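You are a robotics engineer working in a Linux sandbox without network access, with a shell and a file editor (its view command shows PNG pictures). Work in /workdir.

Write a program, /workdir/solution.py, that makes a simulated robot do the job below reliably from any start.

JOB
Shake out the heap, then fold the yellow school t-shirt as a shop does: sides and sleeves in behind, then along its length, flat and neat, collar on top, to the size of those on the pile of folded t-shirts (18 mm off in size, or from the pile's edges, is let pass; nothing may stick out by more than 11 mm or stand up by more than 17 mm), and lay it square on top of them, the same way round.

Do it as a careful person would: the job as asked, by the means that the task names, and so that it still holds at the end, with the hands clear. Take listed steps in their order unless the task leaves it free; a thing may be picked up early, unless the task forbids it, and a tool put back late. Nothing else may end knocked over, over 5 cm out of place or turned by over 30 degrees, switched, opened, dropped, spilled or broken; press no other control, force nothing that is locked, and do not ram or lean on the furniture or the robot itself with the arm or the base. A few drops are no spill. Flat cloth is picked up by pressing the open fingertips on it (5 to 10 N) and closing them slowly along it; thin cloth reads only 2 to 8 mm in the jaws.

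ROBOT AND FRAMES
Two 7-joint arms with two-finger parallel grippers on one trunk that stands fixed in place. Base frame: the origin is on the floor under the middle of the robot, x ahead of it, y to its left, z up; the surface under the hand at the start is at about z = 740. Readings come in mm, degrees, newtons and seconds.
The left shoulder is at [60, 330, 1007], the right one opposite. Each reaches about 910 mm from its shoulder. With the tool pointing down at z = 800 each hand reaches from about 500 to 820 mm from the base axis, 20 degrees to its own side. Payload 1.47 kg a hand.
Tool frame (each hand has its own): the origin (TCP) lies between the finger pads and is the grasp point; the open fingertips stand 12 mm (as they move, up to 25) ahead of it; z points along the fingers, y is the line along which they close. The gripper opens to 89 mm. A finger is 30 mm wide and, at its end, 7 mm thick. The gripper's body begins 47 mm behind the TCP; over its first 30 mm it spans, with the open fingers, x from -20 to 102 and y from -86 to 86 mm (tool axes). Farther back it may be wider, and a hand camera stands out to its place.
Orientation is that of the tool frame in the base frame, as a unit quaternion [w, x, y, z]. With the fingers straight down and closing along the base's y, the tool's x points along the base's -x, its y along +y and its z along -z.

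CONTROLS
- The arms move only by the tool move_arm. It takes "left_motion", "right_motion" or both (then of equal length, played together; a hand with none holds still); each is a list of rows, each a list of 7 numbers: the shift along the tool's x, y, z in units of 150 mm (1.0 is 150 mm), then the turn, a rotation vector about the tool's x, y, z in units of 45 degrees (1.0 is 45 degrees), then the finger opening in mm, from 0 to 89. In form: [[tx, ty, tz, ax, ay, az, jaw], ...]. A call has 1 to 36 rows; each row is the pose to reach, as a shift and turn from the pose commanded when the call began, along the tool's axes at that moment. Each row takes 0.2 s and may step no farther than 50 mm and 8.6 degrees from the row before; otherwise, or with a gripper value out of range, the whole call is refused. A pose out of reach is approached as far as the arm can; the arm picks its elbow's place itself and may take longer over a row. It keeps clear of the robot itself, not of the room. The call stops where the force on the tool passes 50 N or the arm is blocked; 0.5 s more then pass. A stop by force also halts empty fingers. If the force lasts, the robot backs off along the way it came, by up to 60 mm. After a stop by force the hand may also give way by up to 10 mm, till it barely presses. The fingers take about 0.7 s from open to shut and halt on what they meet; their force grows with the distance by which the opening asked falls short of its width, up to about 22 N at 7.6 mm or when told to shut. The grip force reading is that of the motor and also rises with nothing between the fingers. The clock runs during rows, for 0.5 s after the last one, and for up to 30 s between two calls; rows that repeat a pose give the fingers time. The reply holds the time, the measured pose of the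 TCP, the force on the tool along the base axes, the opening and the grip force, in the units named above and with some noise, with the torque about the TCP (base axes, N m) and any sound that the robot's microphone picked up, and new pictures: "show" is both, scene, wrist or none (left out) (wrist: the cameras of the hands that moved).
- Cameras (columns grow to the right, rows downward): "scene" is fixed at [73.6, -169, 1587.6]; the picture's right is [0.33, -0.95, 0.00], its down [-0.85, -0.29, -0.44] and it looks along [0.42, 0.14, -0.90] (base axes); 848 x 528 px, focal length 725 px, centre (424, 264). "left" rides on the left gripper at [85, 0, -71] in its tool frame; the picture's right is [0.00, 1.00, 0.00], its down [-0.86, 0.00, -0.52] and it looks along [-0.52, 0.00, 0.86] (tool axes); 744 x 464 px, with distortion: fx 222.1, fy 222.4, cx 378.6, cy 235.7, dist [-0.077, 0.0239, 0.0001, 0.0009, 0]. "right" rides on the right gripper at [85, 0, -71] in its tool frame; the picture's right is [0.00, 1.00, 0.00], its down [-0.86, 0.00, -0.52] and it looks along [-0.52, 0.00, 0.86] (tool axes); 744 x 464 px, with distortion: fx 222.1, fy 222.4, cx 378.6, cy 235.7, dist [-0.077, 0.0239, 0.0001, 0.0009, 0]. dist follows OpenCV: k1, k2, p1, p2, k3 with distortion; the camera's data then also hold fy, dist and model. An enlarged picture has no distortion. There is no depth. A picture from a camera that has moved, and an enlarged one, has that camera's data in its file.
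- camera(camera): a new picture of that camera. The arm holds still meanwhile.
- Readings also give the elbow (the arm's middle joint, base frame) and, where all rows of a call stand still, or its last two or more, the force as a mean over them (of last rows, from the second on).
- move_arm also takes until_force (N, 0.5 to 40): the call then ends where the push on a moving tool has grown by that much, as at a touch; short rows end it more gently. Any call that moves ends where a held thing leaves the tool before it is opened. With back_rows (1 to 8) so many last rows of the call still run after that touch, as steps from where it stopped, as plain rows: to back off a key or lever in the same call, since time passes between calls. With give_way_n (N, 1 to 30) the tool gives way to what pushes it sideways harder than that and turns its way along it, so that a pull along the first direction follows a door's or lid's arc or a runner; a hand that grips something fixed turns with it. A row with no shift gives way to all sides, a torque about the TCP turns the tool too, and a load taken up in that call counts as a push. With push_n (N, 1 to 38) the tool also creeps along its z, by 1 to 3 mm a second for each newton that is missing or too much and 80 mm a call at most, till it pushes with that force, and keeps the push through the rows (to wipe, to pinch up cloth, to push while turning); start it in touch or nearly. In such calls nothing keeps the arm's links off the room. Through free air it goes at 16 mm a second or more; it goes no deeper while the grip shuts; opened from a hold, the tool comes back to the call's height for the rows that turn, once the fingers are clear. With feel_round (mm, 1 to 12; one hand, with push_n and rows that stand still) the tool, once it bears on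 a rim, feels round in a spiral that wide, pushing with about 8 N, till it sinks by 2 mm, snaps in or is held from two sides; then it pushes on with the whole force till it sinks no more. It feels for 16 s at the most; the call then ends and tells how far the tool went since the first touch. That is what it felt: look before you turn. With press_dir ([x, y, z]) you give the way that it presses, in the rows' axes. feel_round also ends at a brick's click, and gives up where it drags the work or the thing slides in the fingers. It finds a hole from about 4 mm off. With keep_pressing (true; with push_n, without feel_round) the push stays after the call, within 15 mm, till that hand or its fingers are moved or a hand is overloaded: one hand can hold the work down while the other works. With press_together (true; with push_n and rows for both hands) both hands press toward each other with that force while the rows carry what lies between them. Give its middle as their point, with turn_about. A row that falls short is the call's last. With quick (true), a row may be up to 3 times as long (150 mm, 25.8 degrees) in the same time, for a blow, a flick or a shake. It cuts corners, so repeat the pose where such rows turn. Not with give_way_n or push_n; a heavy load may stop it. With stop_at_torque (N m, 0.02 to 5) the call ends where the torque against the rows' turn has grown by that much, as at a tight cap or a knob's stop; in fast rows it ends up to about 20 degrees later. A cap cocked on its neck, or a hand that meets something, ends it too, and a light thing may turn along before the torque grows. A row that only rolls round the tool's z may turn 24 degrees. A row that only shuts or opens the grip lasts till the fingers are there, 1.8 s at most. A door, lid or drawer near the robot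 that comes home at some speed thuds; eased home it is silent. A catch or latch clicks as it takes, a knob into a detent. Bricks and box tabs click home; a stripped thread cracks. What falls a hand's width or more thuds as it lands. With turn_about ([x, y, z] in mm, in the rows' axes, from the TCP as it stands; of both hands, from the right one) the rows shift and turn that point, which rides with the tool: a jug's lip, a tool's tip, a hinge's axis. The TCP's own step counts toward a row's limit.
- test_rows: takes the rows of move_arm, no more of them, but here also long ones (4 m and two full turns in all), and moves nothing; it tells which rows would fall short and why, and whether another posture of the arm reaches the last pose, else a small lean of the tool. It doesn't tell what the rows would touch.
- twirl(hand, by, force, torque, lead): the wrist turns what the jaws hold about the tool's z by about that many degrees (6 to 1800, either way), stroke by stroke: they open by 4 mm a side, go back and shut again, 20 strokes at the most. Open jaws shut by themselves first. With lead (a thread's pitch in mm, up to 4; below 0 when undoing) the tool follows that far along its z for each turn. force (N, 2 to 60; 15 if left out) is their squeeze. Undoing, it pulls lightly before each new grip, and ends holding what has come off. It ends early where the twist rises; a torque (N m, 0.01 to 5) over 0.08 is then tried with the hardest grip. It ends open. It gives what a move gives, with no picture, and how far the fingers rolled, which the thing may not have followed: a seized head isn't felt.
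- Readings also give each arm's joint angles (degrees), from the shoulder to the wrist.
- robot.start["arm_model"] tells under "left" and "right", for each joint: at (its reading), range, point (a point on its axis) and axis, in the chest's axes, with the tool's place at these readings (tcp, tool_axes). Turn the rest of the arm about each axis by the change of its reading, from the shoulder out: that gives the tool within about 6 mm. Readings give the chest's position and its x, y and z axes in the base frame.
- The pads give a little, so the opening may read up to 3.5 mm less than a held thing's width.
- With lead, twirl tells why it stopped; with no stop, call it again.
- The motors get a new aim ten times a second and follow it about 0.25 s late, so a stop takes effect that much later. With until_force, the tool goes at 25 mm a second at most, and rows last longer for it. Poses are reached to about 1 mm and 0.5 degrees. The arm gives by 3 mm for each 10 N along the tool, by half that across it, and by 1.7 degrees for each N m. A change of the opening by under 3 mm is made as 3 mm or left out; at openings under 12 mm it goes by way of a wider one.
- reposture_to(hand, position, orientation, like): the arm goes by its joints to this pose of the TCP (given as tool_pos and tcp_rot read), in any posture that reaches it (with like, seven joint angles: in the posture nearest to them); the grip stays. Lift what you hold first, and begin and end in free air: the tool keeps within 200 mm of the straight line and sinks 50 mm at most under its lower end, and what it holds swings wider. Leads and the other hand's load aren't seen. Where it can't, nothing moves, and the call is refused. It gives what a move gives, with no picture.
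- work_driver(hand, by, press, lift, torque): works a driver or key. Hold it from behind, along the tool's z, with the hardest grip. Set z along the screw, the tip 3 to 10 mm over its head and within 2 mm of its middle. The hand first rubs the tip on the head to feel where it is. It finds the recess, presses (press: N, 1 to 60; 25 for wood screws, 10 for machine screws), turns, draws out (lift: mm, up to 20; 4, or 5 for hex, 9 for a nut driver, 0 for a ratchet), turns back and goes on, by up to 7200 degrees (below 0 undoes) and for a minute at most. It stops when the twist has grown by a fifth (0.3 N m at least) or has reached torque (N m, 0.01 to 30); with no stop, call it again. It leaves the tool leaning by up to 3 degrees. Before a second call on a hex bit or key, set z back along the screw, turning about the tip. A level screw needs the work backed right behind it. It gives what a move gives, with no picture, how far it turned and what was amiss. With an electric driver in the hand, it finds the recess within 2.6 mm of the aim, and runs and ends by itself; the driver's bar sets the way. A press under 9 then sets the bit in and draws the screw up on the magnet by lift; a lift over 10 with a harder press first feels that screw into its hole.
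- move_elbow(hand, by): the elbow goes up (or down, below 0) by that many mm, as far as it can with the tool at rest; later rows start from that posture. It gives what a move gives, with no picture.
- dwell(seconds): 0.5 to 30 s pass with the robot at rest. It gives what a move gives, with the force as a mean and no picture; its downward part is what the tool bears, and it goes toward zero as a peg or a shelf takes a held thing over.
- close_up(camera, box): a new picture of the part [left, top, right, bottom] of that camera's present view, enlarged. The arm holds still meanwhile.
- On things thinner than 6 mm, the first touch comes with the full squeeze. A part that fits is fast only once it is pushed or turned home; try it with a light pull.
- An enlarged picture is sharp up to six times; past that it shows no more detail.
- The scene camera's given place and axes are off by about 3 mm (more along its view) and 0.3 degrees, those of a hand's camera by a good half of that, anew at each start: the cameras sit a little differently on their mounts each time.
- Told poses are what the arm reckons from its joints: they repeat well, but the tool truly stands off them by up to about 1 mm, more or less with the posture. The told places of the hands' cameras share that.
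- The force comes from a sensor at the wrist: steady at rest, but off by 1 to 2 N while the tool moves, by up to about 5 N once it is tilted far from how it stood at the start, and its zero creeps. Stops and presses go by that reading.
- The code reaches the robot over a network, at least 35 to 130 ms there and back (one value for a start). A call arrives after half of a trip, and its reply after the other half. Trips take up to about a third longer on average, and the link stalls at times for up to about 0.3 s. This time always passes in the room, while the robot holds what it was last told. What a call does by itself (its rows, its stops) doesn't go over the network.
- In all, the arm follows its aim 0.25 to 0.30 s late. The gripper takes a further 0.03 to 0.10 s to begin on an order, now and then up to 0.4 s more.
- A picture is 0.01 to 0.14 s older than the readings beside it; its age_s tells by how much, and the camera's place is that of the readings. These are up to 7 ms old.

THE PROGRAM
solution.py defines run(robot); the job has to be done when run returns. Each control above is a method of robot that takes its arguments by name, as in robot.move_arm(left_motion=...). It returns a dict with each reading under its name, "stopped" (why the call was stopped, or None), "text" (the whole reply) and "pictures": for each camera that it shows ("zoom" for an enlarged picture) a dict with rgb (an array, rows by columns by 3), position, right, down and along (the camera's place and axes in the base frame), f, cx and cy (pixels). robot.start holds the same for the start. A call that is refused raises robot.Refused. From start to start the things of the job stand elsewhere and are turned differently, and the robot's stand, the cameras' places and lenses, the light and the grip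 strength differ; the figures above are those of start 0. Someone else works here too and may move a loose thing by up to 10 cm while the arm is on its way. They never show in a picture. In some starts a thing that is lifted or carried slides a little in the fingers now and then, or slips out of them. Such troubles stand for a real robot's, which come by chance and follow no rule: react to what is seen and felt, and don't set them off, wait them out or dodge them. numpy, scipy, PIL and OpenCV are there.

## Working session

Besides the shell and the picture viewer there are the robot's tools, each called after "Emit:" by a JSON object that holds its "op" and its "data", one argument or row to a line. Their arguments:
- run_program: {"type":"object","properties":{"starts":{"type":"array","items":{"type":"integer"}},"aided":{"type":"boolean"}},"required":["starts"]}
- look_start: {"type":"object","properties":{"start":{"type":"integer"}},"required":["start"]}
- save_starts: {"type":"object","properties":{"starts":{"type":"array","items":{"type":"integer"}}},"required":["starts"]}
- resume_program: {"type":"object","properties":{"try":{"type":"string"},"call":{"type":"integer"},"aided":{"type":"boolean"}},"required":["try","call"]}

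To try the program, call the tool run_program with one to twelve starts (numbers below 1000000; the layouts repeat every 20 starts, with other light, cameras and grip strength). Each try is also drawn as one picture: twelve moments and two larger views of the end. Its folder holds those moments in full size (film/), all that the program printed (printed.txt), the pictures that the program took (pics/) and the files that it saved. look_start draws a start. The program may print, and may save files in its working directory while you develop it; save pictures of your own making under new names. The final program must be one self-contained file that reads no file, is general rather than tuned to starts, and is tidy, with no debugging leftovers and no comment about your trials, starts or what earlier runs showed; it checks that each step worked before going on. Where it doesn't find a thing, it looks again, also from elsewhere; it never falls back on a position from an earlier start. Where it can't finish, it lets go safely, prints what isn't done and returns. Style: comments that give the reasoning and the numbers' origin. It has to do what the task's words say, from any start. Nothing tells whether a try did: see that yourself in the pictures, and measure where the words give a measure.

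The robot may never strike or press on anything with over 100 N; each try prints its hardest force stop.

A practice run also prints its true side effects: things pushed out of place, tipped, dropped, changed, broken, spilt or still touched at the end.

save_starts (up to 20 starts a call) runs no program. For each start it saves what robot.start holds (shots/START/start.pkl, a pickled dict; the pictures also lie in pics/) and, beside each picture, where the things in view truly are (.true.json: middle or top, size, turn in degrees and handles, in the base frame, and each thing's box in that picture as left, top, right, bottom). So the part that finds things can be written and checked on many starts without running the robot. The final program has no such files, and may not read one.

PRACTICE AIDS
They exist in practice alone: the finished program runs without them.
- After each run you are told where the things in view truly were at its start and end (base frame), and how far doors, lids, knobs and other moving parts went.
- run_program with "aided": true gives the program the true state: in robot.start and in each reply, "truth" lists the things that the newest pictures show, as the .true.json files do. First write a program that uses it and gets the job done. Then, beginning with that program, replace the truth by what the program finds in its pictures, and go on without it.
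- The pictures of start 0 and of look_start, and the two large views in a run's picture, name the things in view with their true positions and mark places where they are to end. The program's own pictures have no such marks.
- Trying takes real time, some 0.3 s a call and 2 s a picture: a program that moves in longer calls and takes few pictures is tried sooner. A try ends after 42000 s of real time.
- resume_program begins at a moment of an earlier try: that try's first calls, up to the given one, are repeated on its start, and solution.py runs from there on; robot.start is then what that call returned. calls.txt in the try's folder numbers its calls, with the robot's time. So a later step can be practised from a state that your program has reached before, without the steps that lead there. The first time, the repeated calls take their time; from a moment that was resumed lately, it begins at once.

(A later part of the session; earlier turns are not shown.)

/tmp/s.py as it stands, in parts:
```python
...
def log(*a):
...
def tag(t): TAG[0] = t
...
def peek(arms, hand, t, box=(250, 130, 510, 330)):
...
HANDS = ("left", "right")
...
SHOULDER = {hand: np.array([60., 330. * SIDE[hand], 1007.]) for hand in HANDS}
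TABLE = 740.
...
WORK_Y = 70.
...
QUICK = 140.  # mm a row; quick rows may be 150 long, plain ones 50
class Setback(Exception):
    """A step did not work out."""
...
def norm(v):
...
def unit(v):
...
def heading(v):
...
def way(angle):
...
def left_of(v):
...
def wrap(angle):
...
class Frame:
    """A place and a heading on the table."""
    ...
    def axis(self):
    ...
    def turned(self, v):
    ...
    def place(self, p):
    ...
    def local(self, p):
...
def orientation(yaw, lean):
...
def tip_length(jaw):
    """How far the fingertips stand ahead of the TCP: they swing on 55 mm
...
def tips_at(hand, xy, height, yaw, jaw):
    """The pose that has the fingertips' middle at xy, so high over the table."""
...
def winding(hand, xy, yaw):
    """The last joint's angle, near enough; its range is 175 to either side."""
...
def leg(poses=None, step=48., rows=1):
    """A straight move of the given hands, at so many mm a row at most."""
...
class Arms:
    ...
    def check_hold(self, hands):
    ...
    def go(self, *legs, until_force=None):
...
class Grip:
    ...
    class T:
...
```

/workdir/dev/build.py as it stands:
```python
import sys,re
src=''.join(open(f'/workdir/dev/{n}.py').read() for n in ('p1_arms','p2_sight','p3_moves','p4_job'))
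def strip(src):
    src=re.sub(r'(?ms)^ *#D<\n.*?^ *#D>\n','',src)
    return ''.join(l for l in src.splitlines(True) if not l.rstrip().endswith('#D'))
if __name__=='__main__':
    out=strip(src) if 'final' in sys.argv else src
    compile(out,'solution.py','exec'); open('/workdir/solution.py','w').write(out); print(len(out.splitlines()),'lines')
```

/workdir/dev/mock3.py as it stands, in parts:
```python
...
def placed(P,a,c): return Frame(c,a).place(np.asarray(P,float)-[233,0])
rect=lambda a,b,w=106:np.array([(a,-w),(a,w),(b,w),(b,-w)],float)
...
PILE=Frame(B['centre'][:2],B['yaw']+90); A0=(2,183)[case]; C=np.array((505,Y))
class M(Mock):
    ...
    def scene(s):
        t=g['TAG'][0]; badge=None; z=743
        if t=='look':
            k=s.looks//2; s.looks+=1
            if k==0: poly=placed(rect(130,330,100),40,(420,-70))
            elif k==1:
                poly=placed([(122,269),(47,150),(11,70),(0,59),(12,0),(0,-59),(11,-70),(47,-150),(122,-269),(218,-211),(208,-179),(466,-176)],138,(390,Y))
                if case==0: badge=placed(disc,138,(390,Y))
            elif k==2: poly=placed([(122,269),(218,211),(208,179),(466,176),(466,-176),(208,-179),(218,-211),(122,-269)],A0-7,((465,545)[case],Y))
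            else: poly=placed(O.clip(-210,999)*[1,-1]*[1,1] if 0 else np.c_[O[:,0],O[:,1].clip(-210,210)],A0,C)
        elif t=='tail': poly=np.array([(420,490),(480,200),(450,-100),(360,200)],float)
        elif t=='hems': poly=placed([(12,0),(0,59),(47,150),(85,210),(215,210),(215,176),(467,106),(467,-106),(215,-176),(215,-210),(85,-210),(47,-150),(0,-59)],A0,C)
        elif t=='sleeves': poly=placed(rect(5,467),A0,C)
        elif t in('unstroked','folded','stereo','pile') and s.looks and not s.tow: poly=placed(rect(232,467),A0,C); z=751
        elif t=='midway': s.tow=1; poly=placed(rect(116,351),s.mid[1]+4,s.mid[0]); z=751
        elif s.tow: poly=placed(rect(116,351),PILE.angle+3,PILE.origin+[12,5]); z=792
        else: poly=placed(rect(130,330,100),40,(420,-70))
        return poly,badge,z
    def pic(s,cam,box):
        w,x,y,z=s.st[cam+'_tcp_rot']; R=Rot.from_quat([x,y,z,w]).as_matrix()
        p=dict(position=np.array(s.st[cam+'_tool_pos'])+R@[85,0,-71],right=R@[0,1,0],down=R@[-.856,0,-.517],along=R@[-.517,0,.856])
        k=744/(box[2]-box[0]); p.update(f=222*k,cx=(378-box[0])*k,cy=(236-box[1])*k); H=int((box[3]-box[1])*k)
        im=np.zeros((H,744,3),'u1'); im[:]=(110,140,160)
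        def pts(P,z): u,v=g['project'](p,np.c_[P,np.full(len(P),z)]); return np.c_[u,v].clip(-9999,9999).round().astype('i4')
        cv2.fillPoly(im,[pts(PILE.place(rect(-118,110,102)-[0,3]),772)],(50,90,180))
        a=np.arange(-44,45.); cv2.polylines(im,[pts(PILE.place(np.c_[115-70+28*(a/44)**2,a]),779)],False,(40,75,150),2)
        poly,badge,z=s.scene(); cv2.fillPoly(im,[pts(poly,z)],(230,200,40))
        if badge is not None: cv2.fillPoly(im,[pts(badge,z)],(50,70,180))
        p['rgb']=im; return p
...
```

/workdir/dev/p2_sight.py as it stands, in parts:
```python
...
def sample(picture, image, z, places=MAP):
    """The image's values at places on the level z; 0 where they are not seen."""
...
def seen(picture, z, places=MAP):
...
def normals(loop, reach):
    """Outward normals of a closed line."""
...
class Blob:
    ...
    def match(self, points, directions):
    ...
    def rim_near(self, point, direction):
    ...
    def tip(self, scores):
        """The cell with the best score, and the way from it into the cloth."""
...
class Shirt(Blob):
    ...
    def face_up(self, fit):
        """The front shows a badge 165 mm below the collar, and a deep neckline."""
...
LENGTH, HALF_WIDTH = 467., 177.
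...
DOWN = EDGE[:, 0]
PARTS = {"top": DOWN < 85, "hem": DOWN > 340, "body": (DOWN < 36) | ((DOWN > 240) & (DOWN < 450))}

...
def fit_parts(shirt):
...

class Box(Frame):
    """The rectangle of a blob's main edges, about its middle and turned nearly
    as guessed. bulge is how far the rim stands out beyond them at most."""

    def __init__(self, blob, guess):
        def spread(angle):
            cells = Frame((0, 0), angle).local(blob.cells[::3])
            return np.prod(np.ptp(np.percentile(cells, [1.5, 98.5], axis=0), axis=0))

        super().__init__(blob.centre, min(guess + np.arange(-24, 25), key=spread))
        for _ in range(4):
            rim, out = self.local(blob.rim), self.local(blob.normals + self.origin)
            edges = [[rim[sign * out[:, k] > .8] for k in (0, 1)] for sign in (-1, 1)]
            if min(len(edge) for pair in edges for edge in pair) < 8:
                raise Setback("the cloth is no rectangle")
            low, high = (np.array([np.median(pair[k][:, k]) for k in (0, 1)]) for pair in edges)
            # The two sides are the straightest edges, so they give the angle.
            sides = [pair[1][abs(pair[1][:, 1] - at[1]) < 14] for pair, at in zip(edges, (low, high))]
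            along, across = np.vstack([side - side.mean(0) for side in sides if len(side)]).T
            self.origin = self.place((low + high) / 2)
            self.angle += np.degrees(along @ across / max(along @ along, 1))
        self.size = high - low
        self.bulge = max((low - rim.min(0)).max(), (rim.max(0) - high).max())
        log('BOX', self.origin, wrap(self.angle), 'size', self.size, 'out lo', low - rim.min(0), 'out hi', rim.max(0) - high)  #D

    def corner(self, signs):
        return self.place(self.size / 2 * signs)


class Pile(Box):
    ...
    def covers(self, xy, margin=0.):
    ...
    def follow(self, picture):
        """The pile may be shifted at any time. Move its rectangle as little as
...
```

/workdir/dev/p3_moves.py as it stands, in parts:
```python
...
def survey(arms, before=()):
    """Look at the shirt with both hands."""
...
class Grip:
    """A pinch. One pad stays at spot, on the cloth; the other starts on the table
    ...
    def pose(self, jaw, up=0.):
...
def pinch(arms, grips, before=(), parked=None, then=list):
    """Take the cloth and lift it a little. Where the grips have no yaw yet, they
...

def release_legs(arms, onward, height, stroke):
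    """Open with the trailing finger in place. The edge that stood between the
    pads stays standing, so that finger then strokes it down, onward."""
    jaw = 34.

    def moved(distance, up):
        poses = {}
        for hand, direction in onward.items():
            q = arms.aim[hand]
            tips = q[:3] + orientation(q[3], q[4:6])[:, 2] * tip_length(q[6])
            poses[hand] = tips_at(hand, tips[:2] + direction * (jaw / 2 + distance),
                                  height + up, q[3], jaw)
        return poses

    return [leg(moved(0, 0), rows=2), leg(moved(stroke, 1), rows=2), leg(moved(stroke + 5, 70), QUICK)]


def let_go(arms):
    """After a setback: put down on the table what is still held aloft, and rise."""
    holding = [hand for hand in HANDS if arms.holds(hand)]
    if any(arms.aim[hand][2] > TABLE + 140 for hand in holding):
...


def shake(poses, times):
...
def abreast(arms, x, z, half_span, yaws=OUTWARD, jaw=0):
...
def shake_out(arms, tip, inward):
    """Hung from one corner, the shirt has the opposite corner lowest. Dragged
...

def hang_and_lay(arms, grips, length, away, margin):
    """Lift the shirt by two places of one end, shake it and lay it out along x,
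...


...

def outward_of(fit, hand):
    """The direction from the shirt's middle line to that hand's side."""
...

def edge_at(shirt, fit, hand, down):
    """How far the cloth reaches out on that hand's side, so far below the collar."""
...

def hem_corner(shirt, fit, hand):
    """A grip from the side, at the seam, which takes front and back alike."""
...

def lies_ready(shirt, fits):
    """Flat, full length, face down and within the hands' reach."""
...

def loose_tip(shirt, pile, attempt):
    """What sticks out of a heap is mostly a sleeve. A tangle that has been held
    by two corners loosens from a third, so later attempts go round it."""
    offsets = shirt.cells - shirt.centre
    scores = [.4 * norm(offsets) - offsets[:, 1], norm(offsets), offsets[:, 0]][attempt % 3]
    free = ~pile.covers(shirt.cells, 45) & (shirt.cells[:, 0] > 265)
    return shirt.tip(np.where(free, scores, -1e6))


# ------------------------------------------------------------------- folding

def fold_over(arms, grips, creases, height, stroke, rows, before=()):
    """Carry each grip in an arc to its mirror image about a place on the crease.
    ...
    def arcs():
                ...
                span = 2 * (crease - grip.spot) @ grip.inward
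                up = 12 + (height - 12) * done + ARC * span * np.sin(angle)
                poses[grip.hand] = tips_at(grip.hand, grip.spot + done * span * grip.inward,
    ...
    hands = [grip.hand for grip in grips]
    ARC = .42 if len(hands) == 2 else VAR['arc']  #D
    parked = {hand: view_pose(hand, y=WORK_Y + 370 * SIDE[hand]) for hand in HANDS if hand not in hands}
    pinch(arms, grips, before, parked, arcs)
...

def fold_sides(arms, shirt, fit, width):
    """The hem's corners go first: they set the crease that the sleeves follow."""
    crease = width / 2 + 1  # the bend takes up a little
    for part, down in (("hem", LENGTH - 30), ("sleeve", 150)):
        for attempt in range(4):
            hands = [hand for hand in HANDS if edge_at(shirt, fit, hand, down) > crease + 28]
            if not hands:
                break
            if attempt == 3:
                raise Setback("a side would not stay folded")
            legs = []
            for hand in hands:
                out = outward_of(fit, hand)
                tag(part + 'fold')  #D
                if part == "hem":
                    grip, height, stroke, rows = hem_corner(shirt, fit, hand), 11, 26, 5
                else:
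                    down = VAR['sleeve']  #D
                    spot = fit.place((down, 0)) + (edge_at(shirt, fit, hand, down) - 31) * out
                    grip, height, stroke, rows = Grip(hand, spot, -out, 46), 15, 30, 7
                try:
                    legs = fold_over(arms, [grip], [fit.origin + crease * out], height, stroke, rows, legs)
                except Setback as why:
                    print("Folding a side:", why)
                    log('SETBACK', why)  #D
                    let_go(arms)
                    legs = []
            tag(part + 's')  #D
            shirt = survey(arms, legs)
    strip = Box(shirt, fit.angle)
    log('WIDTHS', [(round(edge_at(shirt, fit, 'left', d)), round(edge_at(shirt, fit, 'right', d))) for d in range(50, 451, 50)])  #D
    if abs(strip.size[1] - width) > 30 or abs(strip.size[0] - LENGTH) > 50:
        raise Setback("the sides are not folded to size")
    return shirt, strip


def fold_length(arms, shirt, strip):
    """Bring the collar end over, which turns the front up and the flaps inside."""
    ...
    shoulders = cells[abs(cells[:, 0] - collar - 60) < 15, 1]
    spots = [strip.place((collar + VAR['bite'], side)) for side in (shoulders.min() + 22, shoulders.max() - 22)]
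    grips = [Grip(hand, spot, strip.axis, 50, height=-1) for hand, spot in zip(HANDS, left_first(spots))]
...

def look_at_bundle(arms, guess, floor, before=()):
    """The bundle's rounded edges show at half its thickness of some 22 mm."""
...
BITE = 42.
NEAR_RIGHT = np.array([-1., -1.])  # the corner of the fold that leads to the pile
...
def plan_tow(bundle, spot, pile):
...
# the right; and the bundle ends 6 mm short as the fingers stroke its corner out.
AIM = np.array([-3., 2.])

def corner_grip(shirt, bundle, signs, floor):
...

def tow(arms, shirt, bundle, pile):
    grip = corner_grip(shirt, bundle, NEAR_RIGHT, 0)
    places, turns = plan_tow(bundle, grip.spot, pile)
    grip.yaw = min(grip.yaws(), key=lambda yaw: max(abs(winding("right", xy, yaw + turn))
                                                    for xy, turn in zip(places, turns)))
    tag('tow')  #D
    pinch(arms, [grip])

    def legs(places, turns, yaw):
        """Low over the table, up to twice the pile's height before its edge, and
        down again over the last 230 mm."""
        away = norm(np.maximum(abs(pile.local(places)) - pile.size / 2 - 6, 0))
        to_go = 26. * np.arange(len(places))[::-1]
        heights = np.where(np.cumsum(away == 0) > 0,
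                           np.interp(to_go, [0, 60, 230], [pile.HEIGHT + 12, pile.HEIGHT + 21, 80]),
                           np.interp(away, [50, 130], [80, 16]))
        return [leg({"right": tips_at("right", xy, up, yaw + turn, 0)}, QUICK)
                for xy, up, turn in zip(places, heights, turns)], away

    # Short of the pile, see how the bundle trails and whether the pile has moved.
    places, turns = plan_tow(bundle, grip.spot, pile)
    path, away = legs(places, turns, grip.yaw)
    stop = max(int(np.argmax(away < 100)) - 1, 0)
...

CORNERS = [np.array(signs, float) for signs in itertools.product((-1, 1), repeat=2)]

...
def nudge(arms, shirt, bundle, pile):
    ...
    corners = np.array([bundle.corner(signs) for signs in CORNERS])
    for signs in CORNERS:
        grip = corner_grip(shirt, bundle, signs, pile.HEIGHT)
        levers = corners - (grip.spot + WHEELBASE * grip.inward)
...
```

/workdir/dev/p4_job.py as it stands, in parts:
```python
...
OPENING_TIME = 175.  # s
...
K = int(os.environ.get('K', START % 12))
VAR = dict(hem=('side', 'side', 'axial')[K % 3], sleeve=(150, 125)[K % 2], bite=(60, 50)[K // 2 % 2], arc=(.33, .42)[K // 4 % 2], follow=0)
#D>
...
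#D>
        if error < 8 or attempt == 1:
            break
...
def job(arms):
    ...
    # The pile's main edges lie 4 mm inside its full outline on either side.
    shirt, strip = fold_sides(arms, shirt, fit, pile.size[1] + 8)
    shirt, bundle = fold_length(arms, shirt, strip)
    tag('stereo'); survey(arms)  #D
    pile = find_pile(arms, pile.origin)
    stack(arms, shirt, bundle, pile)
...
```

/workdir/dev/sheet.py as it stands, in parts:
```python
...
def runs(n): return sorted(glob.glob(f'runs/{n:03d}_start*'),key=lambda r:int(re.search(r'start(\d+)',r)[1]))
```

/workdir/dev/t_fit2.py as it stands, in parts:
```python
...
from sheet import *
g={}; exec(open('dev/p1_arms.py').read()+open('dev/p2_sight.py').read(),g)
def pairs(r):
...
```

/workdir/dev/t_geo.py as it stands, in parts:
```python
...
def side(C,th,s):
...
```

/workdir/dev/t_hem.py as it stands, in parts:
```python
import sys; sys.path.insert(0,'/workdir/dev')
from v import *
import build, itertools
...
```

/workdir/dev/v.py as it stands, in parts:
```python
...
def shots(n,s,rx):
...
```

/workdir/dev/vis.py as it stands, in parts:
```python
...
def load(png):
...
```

```bash
cd /workdir; cp -r dev dev011; python - <<'E'
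import re
def sub(fn, old, new, count=1):
    s=open(fn).read(); assert old in s, (fn, old[:60]); open(fn,'w').write(s.replace(old,new,count))
def between(fn, a, b, new):
    s=open(fn).read(); i=s.index(a); j=s.index(b,i) if b else len(s); open(fn,'w').write(s[:i]+new+s[j:])
p2,p3,p4='dev/p2_sight.py','dev/p3_moves.py','dev/p4_job.py'
sub(p2,'''PARTS = {"top": DOWN < 85, "hem": DOWN > 340, "body": (DOWN < 36) | ((DOWN > 240) & (DOWN < 450))}''',
 '''PARTS = {"top": DOWN < 85, "body": (DOWN < 36) | ((DOWN > 240) & (DOWN < 450))}''')
sub(p2,'''class Box(Frame):''','''class Edge(Frame):
    """A stretch of the cloth's rim, about its middle. The axis points outward."""

    def __init__(self, shirt, first, last):
        index = np.arange(first - 20, last + 21) % len(shirt.rim)
        self.line = shirt.rim[index[20:-20]]
        out = left_of(self.line[-1] - self.line[0])
        out *= np.sign(out @ shirt.normals[index[20:-20]].mean(0))
        super().__init__((self.line[0] + self.line[-1]) / 2, heading(out))
        self.width = norm(out)
        self.bow = abs(self.local(self.line)[:, 0]).max()
        # At a corner the rim turns inward: by how much, 60 mm beyond the ends?
        self.cornered = -self.local(shirt.rim[index[[0, -1]]])[:, 0].max()

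    def stitching(self, picture):
        """Contrast of a dark line along the edge, 9 to 28 mm inside it: 0.04 to
        0.14 at the hem, and mostly under 0.02 at a seam or a fold."""
        places = self.line[8:-8, None] - np.arange(4, 34)[:, None] * self.axis
        if not seen(picture, TABLE + 4, places).all():
            return 0.
        logs = np.log(sample(picture, picture["rgb"].sum(2), TABLE + 4, places) + 20)
        cuts = np.array([np.median(part, axis=0) for part in np.array_split(logs, 4)])
        return np.median((np.minimum(cuts[:, :-10], cuts[:, 10:]) - cuts[:, 5:-5]).max(1))


def find_hem(shirt):
    """A straight, stitched edge between two corners, or None. The hem is 350 mm
    wide, but less of it shows where a side lies folded in."""
    bends = cv2.approxPolyDP(shirt.rim.astype("f4"), 6, True)[:, 0]
    found = []
    for first, last in itertools.permutations({np.argmin(norm(shirt.rim - p)) for p in bends}, 2):
        steps = (last - first) % len(shirt.rim)
        if not 78 < steps < 150:  # of 3 mm
            continue
        edge = Edge(shirt, first, first + steps)
        if 235 < edge.width < 385 and edge.bow < 20 and edge.cornered > 22:
            stitching = max(edge.stitching(picture) for picture in shirt.pictures)
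            # The shorter an edge is, the likelier it is to pass by chance.
            if stitching > np.interp(edge.width, [260, 320], [.065, .03]):
                found.append((stitching + edge.width / 1500 - edge.bow / 500, edge))
    return max(found, key=lambda f: f[0])[1] if found else None


class Box(Frame):''')
between(p3,'def release_legs','def let_go','''def release_legs(arms, onward, height, stroke):
    """Open on the spot, so that nothing is dragged, and then wider with the
    trailing finger in place. The edge that stood between the pads stays
    standing, so that finger then strokes it down, onward."""
    def moved(jaw, distance, up):
        poses = {}
        for hand, direction in onward.items():
            q = arms.aim[hand]
            tips = q[:3] + orientation(q[3], q[4:6])[:, 2] * tip_length(q[6])
            poses[hand] = tips_at(hand, tips[:2] + direction * distance, height + up, q[3], jaw)
        return poses

    return [leg({hand: arms.aim[hand] + [0, 0, 0, 0, 0, 0, 20] for hand in onward}),
            leg(moved(34, 17, 0)), leg(moved(34, 17 + stroke, 1), rows=2),
            leg(moved(34, 22 + stroke, 70), QUICK)]


''')
between(p3,'def hang_and_lay','def outward_of','''def hang_and_lay(arms, grips, length, away, stroke):
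    """Lift the shirt by two places of one end, shake it and lay it out along x,
    its other end first. length is what hangs below the fingers."""
    half = norm(grips[0].spot - grips[1].spot) / 2 + 4
    middle = (grips[0].spot + grips[1].spot) / 2
    # The shirt is to lie from x = 275, which keeps the hands off the trunk, to 740.
    begin, onward = (215, 1) if away else (800, -1)
    low, drop = TABLE + tip_length(0) + 7, length + 20

    def legs():
        # The pinches are turned so that the line between them lies along y.
        turn = wrap(90 - heading(grips[0].spot - grips[1].spot))
        yaws = {grip.hand: grip.yaw + turn for grip in grips}

        def at(x, z):
            return abreast(arms, x, z, half, yaws)

        hanging = at(470, TABLE + length + 70)
        lifted = {g.hand: pose(g.hand, g.spot + .3 * ([470, WORK_Y] - middle), 930, g.yaw, 0)
                  for g in grips}
        # The hands come down in a slight bow. Straight down the slope would crumple
        # the tail; a fuller bow would make it slide on and leave a pleat.
        down = [leg(at(begin + onward * (length + 30) * (done + VAR['bow'] * done * (1 - done)),
                       low + drop * (1 - done)), QUICK) for done in np.linspace(.1, 1, 10)]
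        return [leg(lifted, 80), leg(hanging, 100), *shake(hanging, 2), leg(at(begin, low + drop), 90),
                leg(), *down, leg(at(begin + onward * (length + 60), low), 15)]  # 30 mm pull it taut

    pinch(arms, grips, then=legs)
    arms.go(*legs())
    arms.check_hold(HANDS)
    return release_legs(arms, {hand: np.array([onward, 0.]) for hand in HANDS}, 7, stroke)


def left_first(spots):
    return zip(HANDS, sorted(spots, key=lambda spot: -spot[1]))


def in_reach(grips):
    """Whether both hands can take their grips, side by side and off the trunk."""
    return (abs(unit(grips[0].spot - grips[1].spot)[1]) > .35
            and all(norm(g.spot - SHOULDER[g.hand][:2]) < 760 and g.spot[0] > 250 for g in grips))


def shoulder_grips(shirt, fit):
    spots = [shirt.rim_near(fit.place((72, 190 * k)), fit.turned((-.85, .53 * k))) + 31 * fit.axis
             for k in (1, -1)]
    return [Grip(hand, spot, fit.axis, 50) for hand, spot in left_first(spots)]


def hem_grips(shirt, hem):
    """Near the side seams, where a pinch takes front and back alike."""
    spots = [shirt.rim_near(hem.place((0, k * (hem.width / 2 - 23))), hem.axis) - 38 * hem.axis
             for k in (1, -1)]
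    return [Grip(hand, spot, -hem.axis, 34) for hand, spot in left_first(spots)]


''')
between(p3,'def hem_corner','def lies_ready','')
between(p3,'def lies_ready','def loose_tip','''def lies_ready(shirt, fits, hem, slack):
    """Flat, full length, face down and within the hands' reach."""
    fit = fits["body"]
    cells = fit.local(shirt.cells)
    length = np.percentile(cells[abs(cells[:, 1]) < 120, 0], 99.8)
    log('FLAT length', length, 'span', cells[:, 1].min(), cells[:, 1].max(), 'outside', fit.outside, 'mid', fit.place((LENGTH / 2, 0)))  #D
    return (1 - fit.shown < .15 * slack and 1 - fits["top"].shown < .25 * slack
            and abs(length - LENGTH) < 15 * slack and fit.outside < 5000 * slack
            and abs(fit.axis[0]) > .97 and norm(fit.place((LENGTH / 2, 0)) - [505, WORK_Y]) < 50
            and not shirt.face_up(fit))


def open_up(arms, pile):
    """Take the best hold that the cloth offers, till it lies ready to be folded.
    Hung from its hem the shirt falls smooth. Hung from its shoulders it shows the
    whole hem. Laid on past where the held end lay it keeps the same face up; laid
    the other way it is turned over."""
    legs, history = [], []
    while arms.clock < OPENING_TIME:
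        tag('look')  #D
        shirt = survey(arms, legs)
        fits, hem = fit_parts(shirt), find_hem(shirt)
        log('FIT', {k: (round(float(f.shown), 2), round(wrap(f.angle))) for k, f in fits.items()}, hem and (round(hem.width), round(hem.bow), round(hem.angle)), history)  #D
        # A shirt that has been laid out often is as flat as it will get.
        if history[-1:] == ["hem"] and lies_ready(shirt, fits, hem, max(1, history.count("hem") / 2)):
            return shirt, fits["body"]
        top = fits["top"] if fits["top"].shown > .75 else None
        by_top = top and history[-2:] != ["top"] * 2 and in_reach(shoulder_grips(shirt, top))
        by_hem = hem and history[-2:] != ["hem"] * 2 and in_reach(hem_grips(shirt, hem))
        try:
            if by_hem and (hem.width > 320 or not by_top):
                history.append("hem")
                tag('hem')  #D
                keep_face = bool(top) and not shirt.face_up(top)
                legs = hang_and_lay(arms, hem_grips(shirt, hem), LENGTH - 37,
                                    (hem.axis[0] > 0) == keep_face, 33)
            elif by_top:
                history.append("top")
                tag('shoulders')  #D
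                legs = hang_and_lay(arms, shoulder_grips(shirt, top), LENGTH - 100, top.axis[0] < 0, 26)
            else:
                history.append("shake")
                legs = shake_out(arms, *loose_tip(shirt, pile, history.count("shake")))
        except Setback as why:
            print("Opening the shirt:", why)
            log('SETBACK', why)  #D
            let_go(arms)
            legs = []
    raise Setback("the shirt would not lie flat")


''')
between(p3,'def loose_tip','# ------------------------------------------------------------------- folding','''def loose_tip(shirt, pile, attempt):
    """What sticks out of a heap is mostly a sleeve. A tangle that has been held
    by two corners loosens from a third, so later attempts go round its far side."""
    offsets = shirt.cells - shirt.centre
    scores = norm(offsets) if attempt == 1 else offsets @ way((-45, 45, 0)[(attempt - 2) % 3])
    free = ~pile.covers(shirt.cells, 45) & (shirt.cells[:, 0] > 265)
    return shirt.tip(np.where(free, scores, -1e6))


''')
sub(p3,'''up = 12 + (height - 12) * done + ARC * span * np.sin(angle)''','''up = 12 + (height - 12) * done + .42 * span * np.sin(angle)''')
sub(p3,'''    ARC = .42 if len(hands) == 2 else VAR['arc']  #D\n''','')
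between(p3,'def fold_sides','def fold_length','''def fold_sides(arms, shirt, fit, width):
    """The sides go first, near the hem: they set the crease that the sleeves
    follow. Between two grips far apart the crease would bulge."""
    crease = width / 2
    for down, bite, height, rows in ((VAR['hemdn'], 28, 11, 5), (VAR['sleeve'], 31, 15, 7)):
        part = 'hem' if down > 300 else 'sleeve'  #D
        for attempt in range(4):
            hands = [hand for hand in HANDS if edge_at(shirt, fit, hand, down) > crease + 28]
            if not hands:
                break
            if attempt == 3:
                raise Setback("a side would not stay folded")
            legs = []
            for hand in hands:
                out = outward_of(fit, hand)
                tag(part + 'fold')  #D
                spot = fit.place((down, 0)) + (edge_at(shirt, fit, hand, down) - bite) * out
                try:
                    legs = fold_over(arms, [Grip(hand, spot, -out, bite + 16)],
                                     [fit.origin + crease * out], height, bite, rows, legs)
                except Setback as why:
                    print("Folding a side:", why)
                    log('SETBACK', why)  #D
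                    let_go(arms)
                    legs = []
            tag(part + 's')  #D
            shirt = survey(arms, legs)
    strip = Box(shirt, fit.angle)
    log('WIDTHS', [(round(edge_at(shirt, fit, 'left', d)), round(edge_at(shirt, fit, 'right', d))) for d in range(50, 451, 50)])  #D
    if abs(strip.size[1] - width) > 30 or abs(strip.size[0] - LENGTH) > 50:
        raise Setback("the sides are not folded to size")
    return shirt, strip


''')
between(p3,'''    spots = [strip.place((collar + VAR['bite']''','def look_at_bundle','''    spots = [strip.place((collar + 50, side)) for side in (shoulders.min() + 22, shoulders.max() - 22)]
    grips = [Grip(hand, spot, strip.axis, 50, height=-1) for hand, spot in left_first(spots)]
    tag('length')  #D
    legs = fold_over(arms, grips, [crease] * 2, 20, 28, 8)
    tag('folded')  #D
    return look_at_bundle(arms, Frame(strip.place((hem / 2, 0)), strip.angle), 0, legs)


''')
sub(p3,'AIM = np.array([-3., 2.])','AIM = np.array([-4., 0.])')
between(p3,'def tow(arms','CORNERS =','''def tow(arms, shirt, bundle, pile):
    grip = corner_grip(shirt, bundle, NEAR_RIGHT, 0)
    places, turns = plan_tow(bundle, grip.spot, pile)
    grip.yaw = min(grip.yaws(), key=lambda yaw: max(abs(winding("right", xy, yaw + turn))
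                                                    for xy, turn in zip(places, turns)))
    tag('tow')  #D
    pinch(arms, [grip])
    # Low over the table, up to twice the pile's height before its edge, and down
    # again over the last 230 mm.
    away = norm(np.maximum(abs(pile.local(places)) - pile.size / 2 - 6, 0))
    to_go = 26. * np.arange(len(places))[::-1]
    heights = np.where(np.cumsum(away == 0) > 0,
                       np.interp(to_go, [0, 60, 230], [pile.HEIGHT + 12, pile.HEIGHT + 21, 80]),
                       np.interp(away, [50, 130], [80, 16]))
    arms.go(*[leg({"right": tips_at("right", xy, up, grip.yaw + turn, 0)}, QUICK)
              for xy, up, turn in zip(places, heights, turns)])
    peek(arms, 'right', 'arrived', (150, 60, 610, 400))  #D
    arms.check_hold(["right"])
    return release_legs(arms, {"right": unit(pile.turned(NEAR_RIGHT))}, pile.HEIGHT + 14, BITE - 4)


''')
sub(p3,'''    for signs in CORNERS:
        grip = corner_grip(shirt, bundle, signs, pile.HEIGHT)''','''    # At the collar end's corners a pinch would take only the lower half.
    for signs in np.array([(-1, -1), (-1, 1), (-1, 0), (1, 0), (0, -1), (0, 1)], float):
        grip = corner_grip(shirt, bundle, signs, pile.HEIGHT)''')
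between(p4,"VAR = dict","#D>","VAR = dict(bow=(.48, .72)[K % 2], sleeve=(155, 185)[K // 2 % 2], hemdn=(400, 425, 375)[K // 4])\n")
sub(p4,'pile.size[1] + 8)','pile.size[1] + 6)')
sub(p4,"    tag('stereo'); survey(arms)  #D\n","")
sub(p4,"if error < 8 or attempt == 1:","if error < 5 or attempt == 2:")
E
python dev/build.py; sed -i "s/^from v import \*/from v import */" dev/t_hem.py; python - <<'E'
import sys; sys.path.insert(0,'/workdir/dev')
from v import *
import build,time
g={}; exec(build.src,g); g['log']=lambda *a:None; norm=g['norm']
for r in runs(11):
    s=r.split('start')[1]; T={}; out=[]
    for l in open(r+'/log.txt'):
        m=re.match(r'SNAP look n (\d+) own (.*) neck (.*) open',l)
        if m: T[int(m[1])]=np.array(eval(m[2]))[:2,:2]
    for fs in shots(11,s,'look'):
        n=int(os.path.basename(fs[0]).split('_')[1]); sh=g['Shirt']([load(f) for f in fs]); t0=time.time(); e=g['find_hem'](sh); dt=time.time()-t0; t=T.get(n)
        if e is None: out.append('%d:none'%n); continue
        a,b=e.line[[0,-1]]; d=min(max(norm(t[0]-a),norm(t[1]-b)),max(norm(t[1]-a),norm(t[0]-b)))
        out.append('%d:w%d e%d %s'%(n,e.width,d,'' if g['in_reach'](g['hem_grips'](sh,e)) else 'UNREACH'))
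    print(s,' | '.join(out),round(dt,2))
E
```

```text
1224 lines
36 6:none | 18:w339 e4  | 23:w344 e6  | 28:w349 e3  | 33:w344 e2  | 38:w344 e10  | 43:w351 e4  | 48:w329 e9  | 53:w337 e5  | 58:w355 e2  0.02
37 6:none | 18:w332 e3  | 30:w320 e4  | 42:none | 54:none 0.01
38 6:none | 18:w288 e46  | 30:w279 e8  | 42:none | 54:none 0.01
39 6:none | 18:w338 e4  | 23:w331 e9  | 28:w324 e8  | 40:none | 45:w338 e1  | 50:w341 e4  | 55:w341 e5  | 60:w346 e4  0.02
40 6:none | 18:w272 e20  | 30:w276 e4  | 42:none | 54:none | 59:w348 e4  0.03
41 6:none | 18:w328 e8  | 23:w339 e13  | 28:w348 e3  | 33:none | 38:none | 43:w349 e4  | 48:none | 53:w293 e51  | 58:w353 e4  | 63:none 0.04
42 6:none | 18:none | 23:w329 e4  | 28:none | 33:w333 e3  | 38:w348 e3  | 43:w323 e21  | 48:w324 e8  | 53:w348 e1  | 58:w333 e10  0.07
43 6:none | 18:w309 e21  | 30:none | 35:w338 e3  | 40:w342 e11  0.03
44 6:none | 18:w301 e32  | 30:w293 e14  | 42:none | 54:w246 e24  | 66:none 0.04
45 6:none | 18:w337 e3  | 23:w329 e7  | 28:w349 e4  | 33:w327 e6  | 45:w320 e6  | 57:none 0.06
46 6:none | 18:w297 e37  | 30:none | 42:none | 54:w264 e54 UNREACH 0.01
47 6:none | 18:w341 e4  | 23:none | 28:w345 e2  | 33:w328 e8  | 38:none | 43:w351 e2  | 48:none | 53:none | 58:w350 e4  0.04
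```

```bash
cd /workdir; python - <<'E'
s=open('dev/mock3.py').read()
s=s.replace("t=g['TAG'][0]; badge=None; z=743","t=g['TAG'][0]; badge=None; z=743; s.stitch=None")
s=s.replace("(122,-269)],A0-7,((465,545)[case],Y))","(122,-269)],A0-7,((465,545)[case],Y)); s.stitch=placed([(451,176),(451,-176)],A0-7,((465,545)[case],Y))")
s=s.replace("elif t=='midway': s.tow=1; poly=placed(rect(116,351),s.mid[1]+4,s.mid[0]); z=751","elif t=='arrived': s.tow=1; poly=placed(rect(116,351),0,PILE.origin); z=751")
s=s.replace("        if badge is not None:","        if s.stitch is not None: cv2.polylines(im,[pts(s.stitch,z)],False,(170,140,30),2)\n        if badge is not None:")
s=s.replace("placed([(12,0),(0,59),(47,150),(85,210),(215,210),(215,176),(467,106),(467,-106),(215,-176)","placed([(12,0),(0,59),(47,150),(85,210),(215,210),(215,176),(370,108),(467,106),(467,-106),(370,-108),(215,-176)")
open('dev/mock3.py','w').write(s)
E
for c in 0 1; do for st in 49 56; do CASE=$c ST=$st Q=FIT,PINCH,SETBACK,TOW,RESULT,NUDGE,VAR python dev/mock3.py 2>&1 | cut -c1-170; done; done | head -90
```

```text
VAR {'bow': 0.72, 'sleeve': 155, 'hemdn': 400}
FIT {'top': (0.0, -23), 'body': (0.0, -141)} None []
PINCH tip [('left', [406.0, -196.0], 265)]
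PINCH tail [('right', [448.0, -80.0], -264)]
FIT {'top': (1.0, 138), 'body': (0.4, 138)} None ['shake']
PINCH shoulders [('left', [614.0, 123.0], 228), ('right', [361.0, -158.0], -312)]
FIT {'top': (0.0, -4), 'body': (0.59, -5)} (353, 2, -5) ['shake', 'top']
PINCH hem [('left', [673.0, 205.0], 265), ('right', [647.0, -102.0], -275)]
FIT {'top': (0.85, 2), 'body': (1.0, 2)} None ['shake', 'top', 'hem']
PINCH hemfold [('left', [667.0, 224.0], 182)]
PINCH hemfold [('right', [677.0, -76.0], -178)]
PINCH sleevefold [('left', [421.0, 245.0], 182)]
PINCH sleevefold [('right', [433.0, -113.0], -178)]
PINCH length [('left', [323.0, 148.0], 272), ('right', [329.0, -22.0], -268)]
TOW 10 620 620 steer 57 stretch 0 strike 1 over 0 run 786
PINCH tow [('right', [533.0, -6.0], -223)]
off [12. 13.] turn 3 size [235. 212.] bulge 1
NUDGE [-91.7, -78.6] pull [17.2, -8.6] residual 6.4
PINCH nudge [('right', [331.0, -504.0], -245)]
off [12. 13.] turn 3 size [235. 212.] bulge 1
NUDGE [-91.7, -78.6] pull [17.2, -8.6] residual 6.4
PINCH nudge [('right', [331.0, -504.0], -245)]
off [12. 13.] turn 3 size [235. 212.] bulge 1
clock 118
VAR {'bow': 0.48, 'sleeve': 155, 'hemdn': 375}
FIT {'top': (0.0, -23), 'body': (0.0, -141)} None []
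PINCH tip [('left', [406.0, -196.0], 265)]
PINCH tail [('right', [448.0, -80.0], -264)]
FIT {'top': (1.0, 138), 'body': (0.4, 138)} None ['shake']
PINCH shoulders [('left', [614.0, 123.0], 228), ('right', [361.0, -158.0], -312)]
FIT {'top': (0.0, -4), 'body': (0.59, -5)} (353, 2, -5) ['shake', 'top']
PINCH hem [('left', [673.0, 205.0], 265), ('right', [647.0, -102.0], -275)]
FIT {'top': (0.85, 2), 'body': (1.0, 2)} None ['shake', 'top', 'hem']
PINCH hemfold [('left', [642.0, 222.0], 182)]
PINCH hemfold [('right', [652.0, -76.0], -178)]
PINCH sleevefold [('left', [421.0, 245.0], 182)]
PINCH sleevefold [('right', [433.0, -113.0], -178)]
PINCH length [('left', [323.0, 148.0], 272), ('right', [329.0, -22.0], -268)]
TOW 10 620 620 steer 61 stretch 0 strike 1 over 0 run 805
PINCH tow [('right', [533.0, -6.0], -223)]
off [11. 13.] turn 3 size [236. 212.] bulge 1
NUDGE [-91.2, -80.1] pull [16.9, -8.1] residual 7.5
PINCH nudge [('right', [348.0, -495.0], -248)]
off [11. 13.] turn 3 size [236. 212.] bulge 1
NUDGE [-91.2, -80.1] pull [16.9, -8.1] residual 7.5
PINCH nudge [('right', [348.0, -495.0], -248)]
off [11. 13.] turn 3 size [236. 212.] bulge 1
clock 119
VAR {'bow': 0.72, 'sleeve': 155, 'hemdn': 400}
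FIT {'top': (0.0, -23), 'body': (0.0, -141)} None []
PINCH tip [('left', [406.0, -196.0], 265)]
PINCH tail [('right', [448.0, -80.0], -264)]
FIT {'top': (1.0, 138), 'body': (0.4, 138)} None ['shake']
PINCH shoulders [('left', [614.0, 123.0], 228), ('right', [361.0, -158.0], -312)]
FIT {'top': (0.0, 176), 'body': (0.59, 176)} (351, 3, 176) ['shake', 'top']
PINCH hem [('left', [361.0, 234.0], 266), ('right', [341.0, -72.0], -274)]
FIT {'top': (0.85, -177), 'body': (1.0, -177)} None ['shake', 'top', 'hem']
PINCH hemfold [('left', [331.0, 210.0], 183)]
PINCH hemfold [('right', [346.0, -90.0], -177)]
PINCH sleevefold [('left', [574.0, 253.0], 183)]
PINCH sleevefold [('right', [592.0, -107.0], -177)]
PINCH length [('left', [678.0, 163.0], 273), ('right', [687.0, -7.0], -267)]
TOW 10 800 620 steer 68 stretch 0 strike 0 over 0 run 1011
PINCH tow [('right', [475.0, 149.0], -42)]
off [12. 13.] turn 3 size [235. 212.] bulge 1
NUDGE [-91.7, -78.6] pull [17.2, -8.6] residual 6.4
PINCH nudge [('right', [331.0, -504.0], -245)]
off [12. 13.] turn 3 size [235. 212.] bulge 1
NUDGE [-91.7, -78.6] pull [17.2, -8.6] residual 6.4
PINCH nudge [('right', [331.0, -504.0], -245)]
off [12. 13.] turn 3 size [235. 212.] bulge 1
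clock 121
VAR {'bow': 0.48, 'sleeve': 155, 'hemdn': 375}
FIT {'top': (0.0, -23), 'body': (0.0, -141)} None []
PINCH tip [('left', [406.0, -196.0], 265)]
PINCH tail [('right', [448.0, -80.0], -264)]
FIT {'top': (1.0, 138), 'body': (0.4, 138)} None ['shake']
PINCH shoulders [('left', [614.0, 123.0], 228), ('right', [361.0, -158.0], -312)]
FIT {'top': (0.0, 176), 'body': (0.59, 176)} (351, 3, 176) ['shake', 'top']
PINCH hem [('left', [361.0, 234.0], 266), ('right', [341.0, -72.0], -274)]
FIT {'top': (0.85, -177), 'body': (1.0, -177)} None ['shake', 'top', 'hem']
PINCH hemfold [('left', [355.0, 211.0], 183)]
PINCH hemfold [('right', [371.0, -88.0], -177)]
PINCH sleevefold [('left', [574.0, 253.0], 183)]
PINCH sleevefold [('right', [592.0, -107.0], -177)]
PINCH length [('left', [678.0, 163.0], 273), ('right', [687.0, -7.0], -267)]
TOW 10 800 620 steer 67 stretch 0 strike 15 over 0 run 1023
PINCH tow [('right', [475.0, 149.0], -42)]
off [11. 13.] turn 3 size [236. 212.] bulge 1
NUDGE [-91.2, -80.1] pull [16.9, -8.1] residual 7.5
```

```bash
cd /workdir; python dev/build.py
```

```text
1224 lines
```

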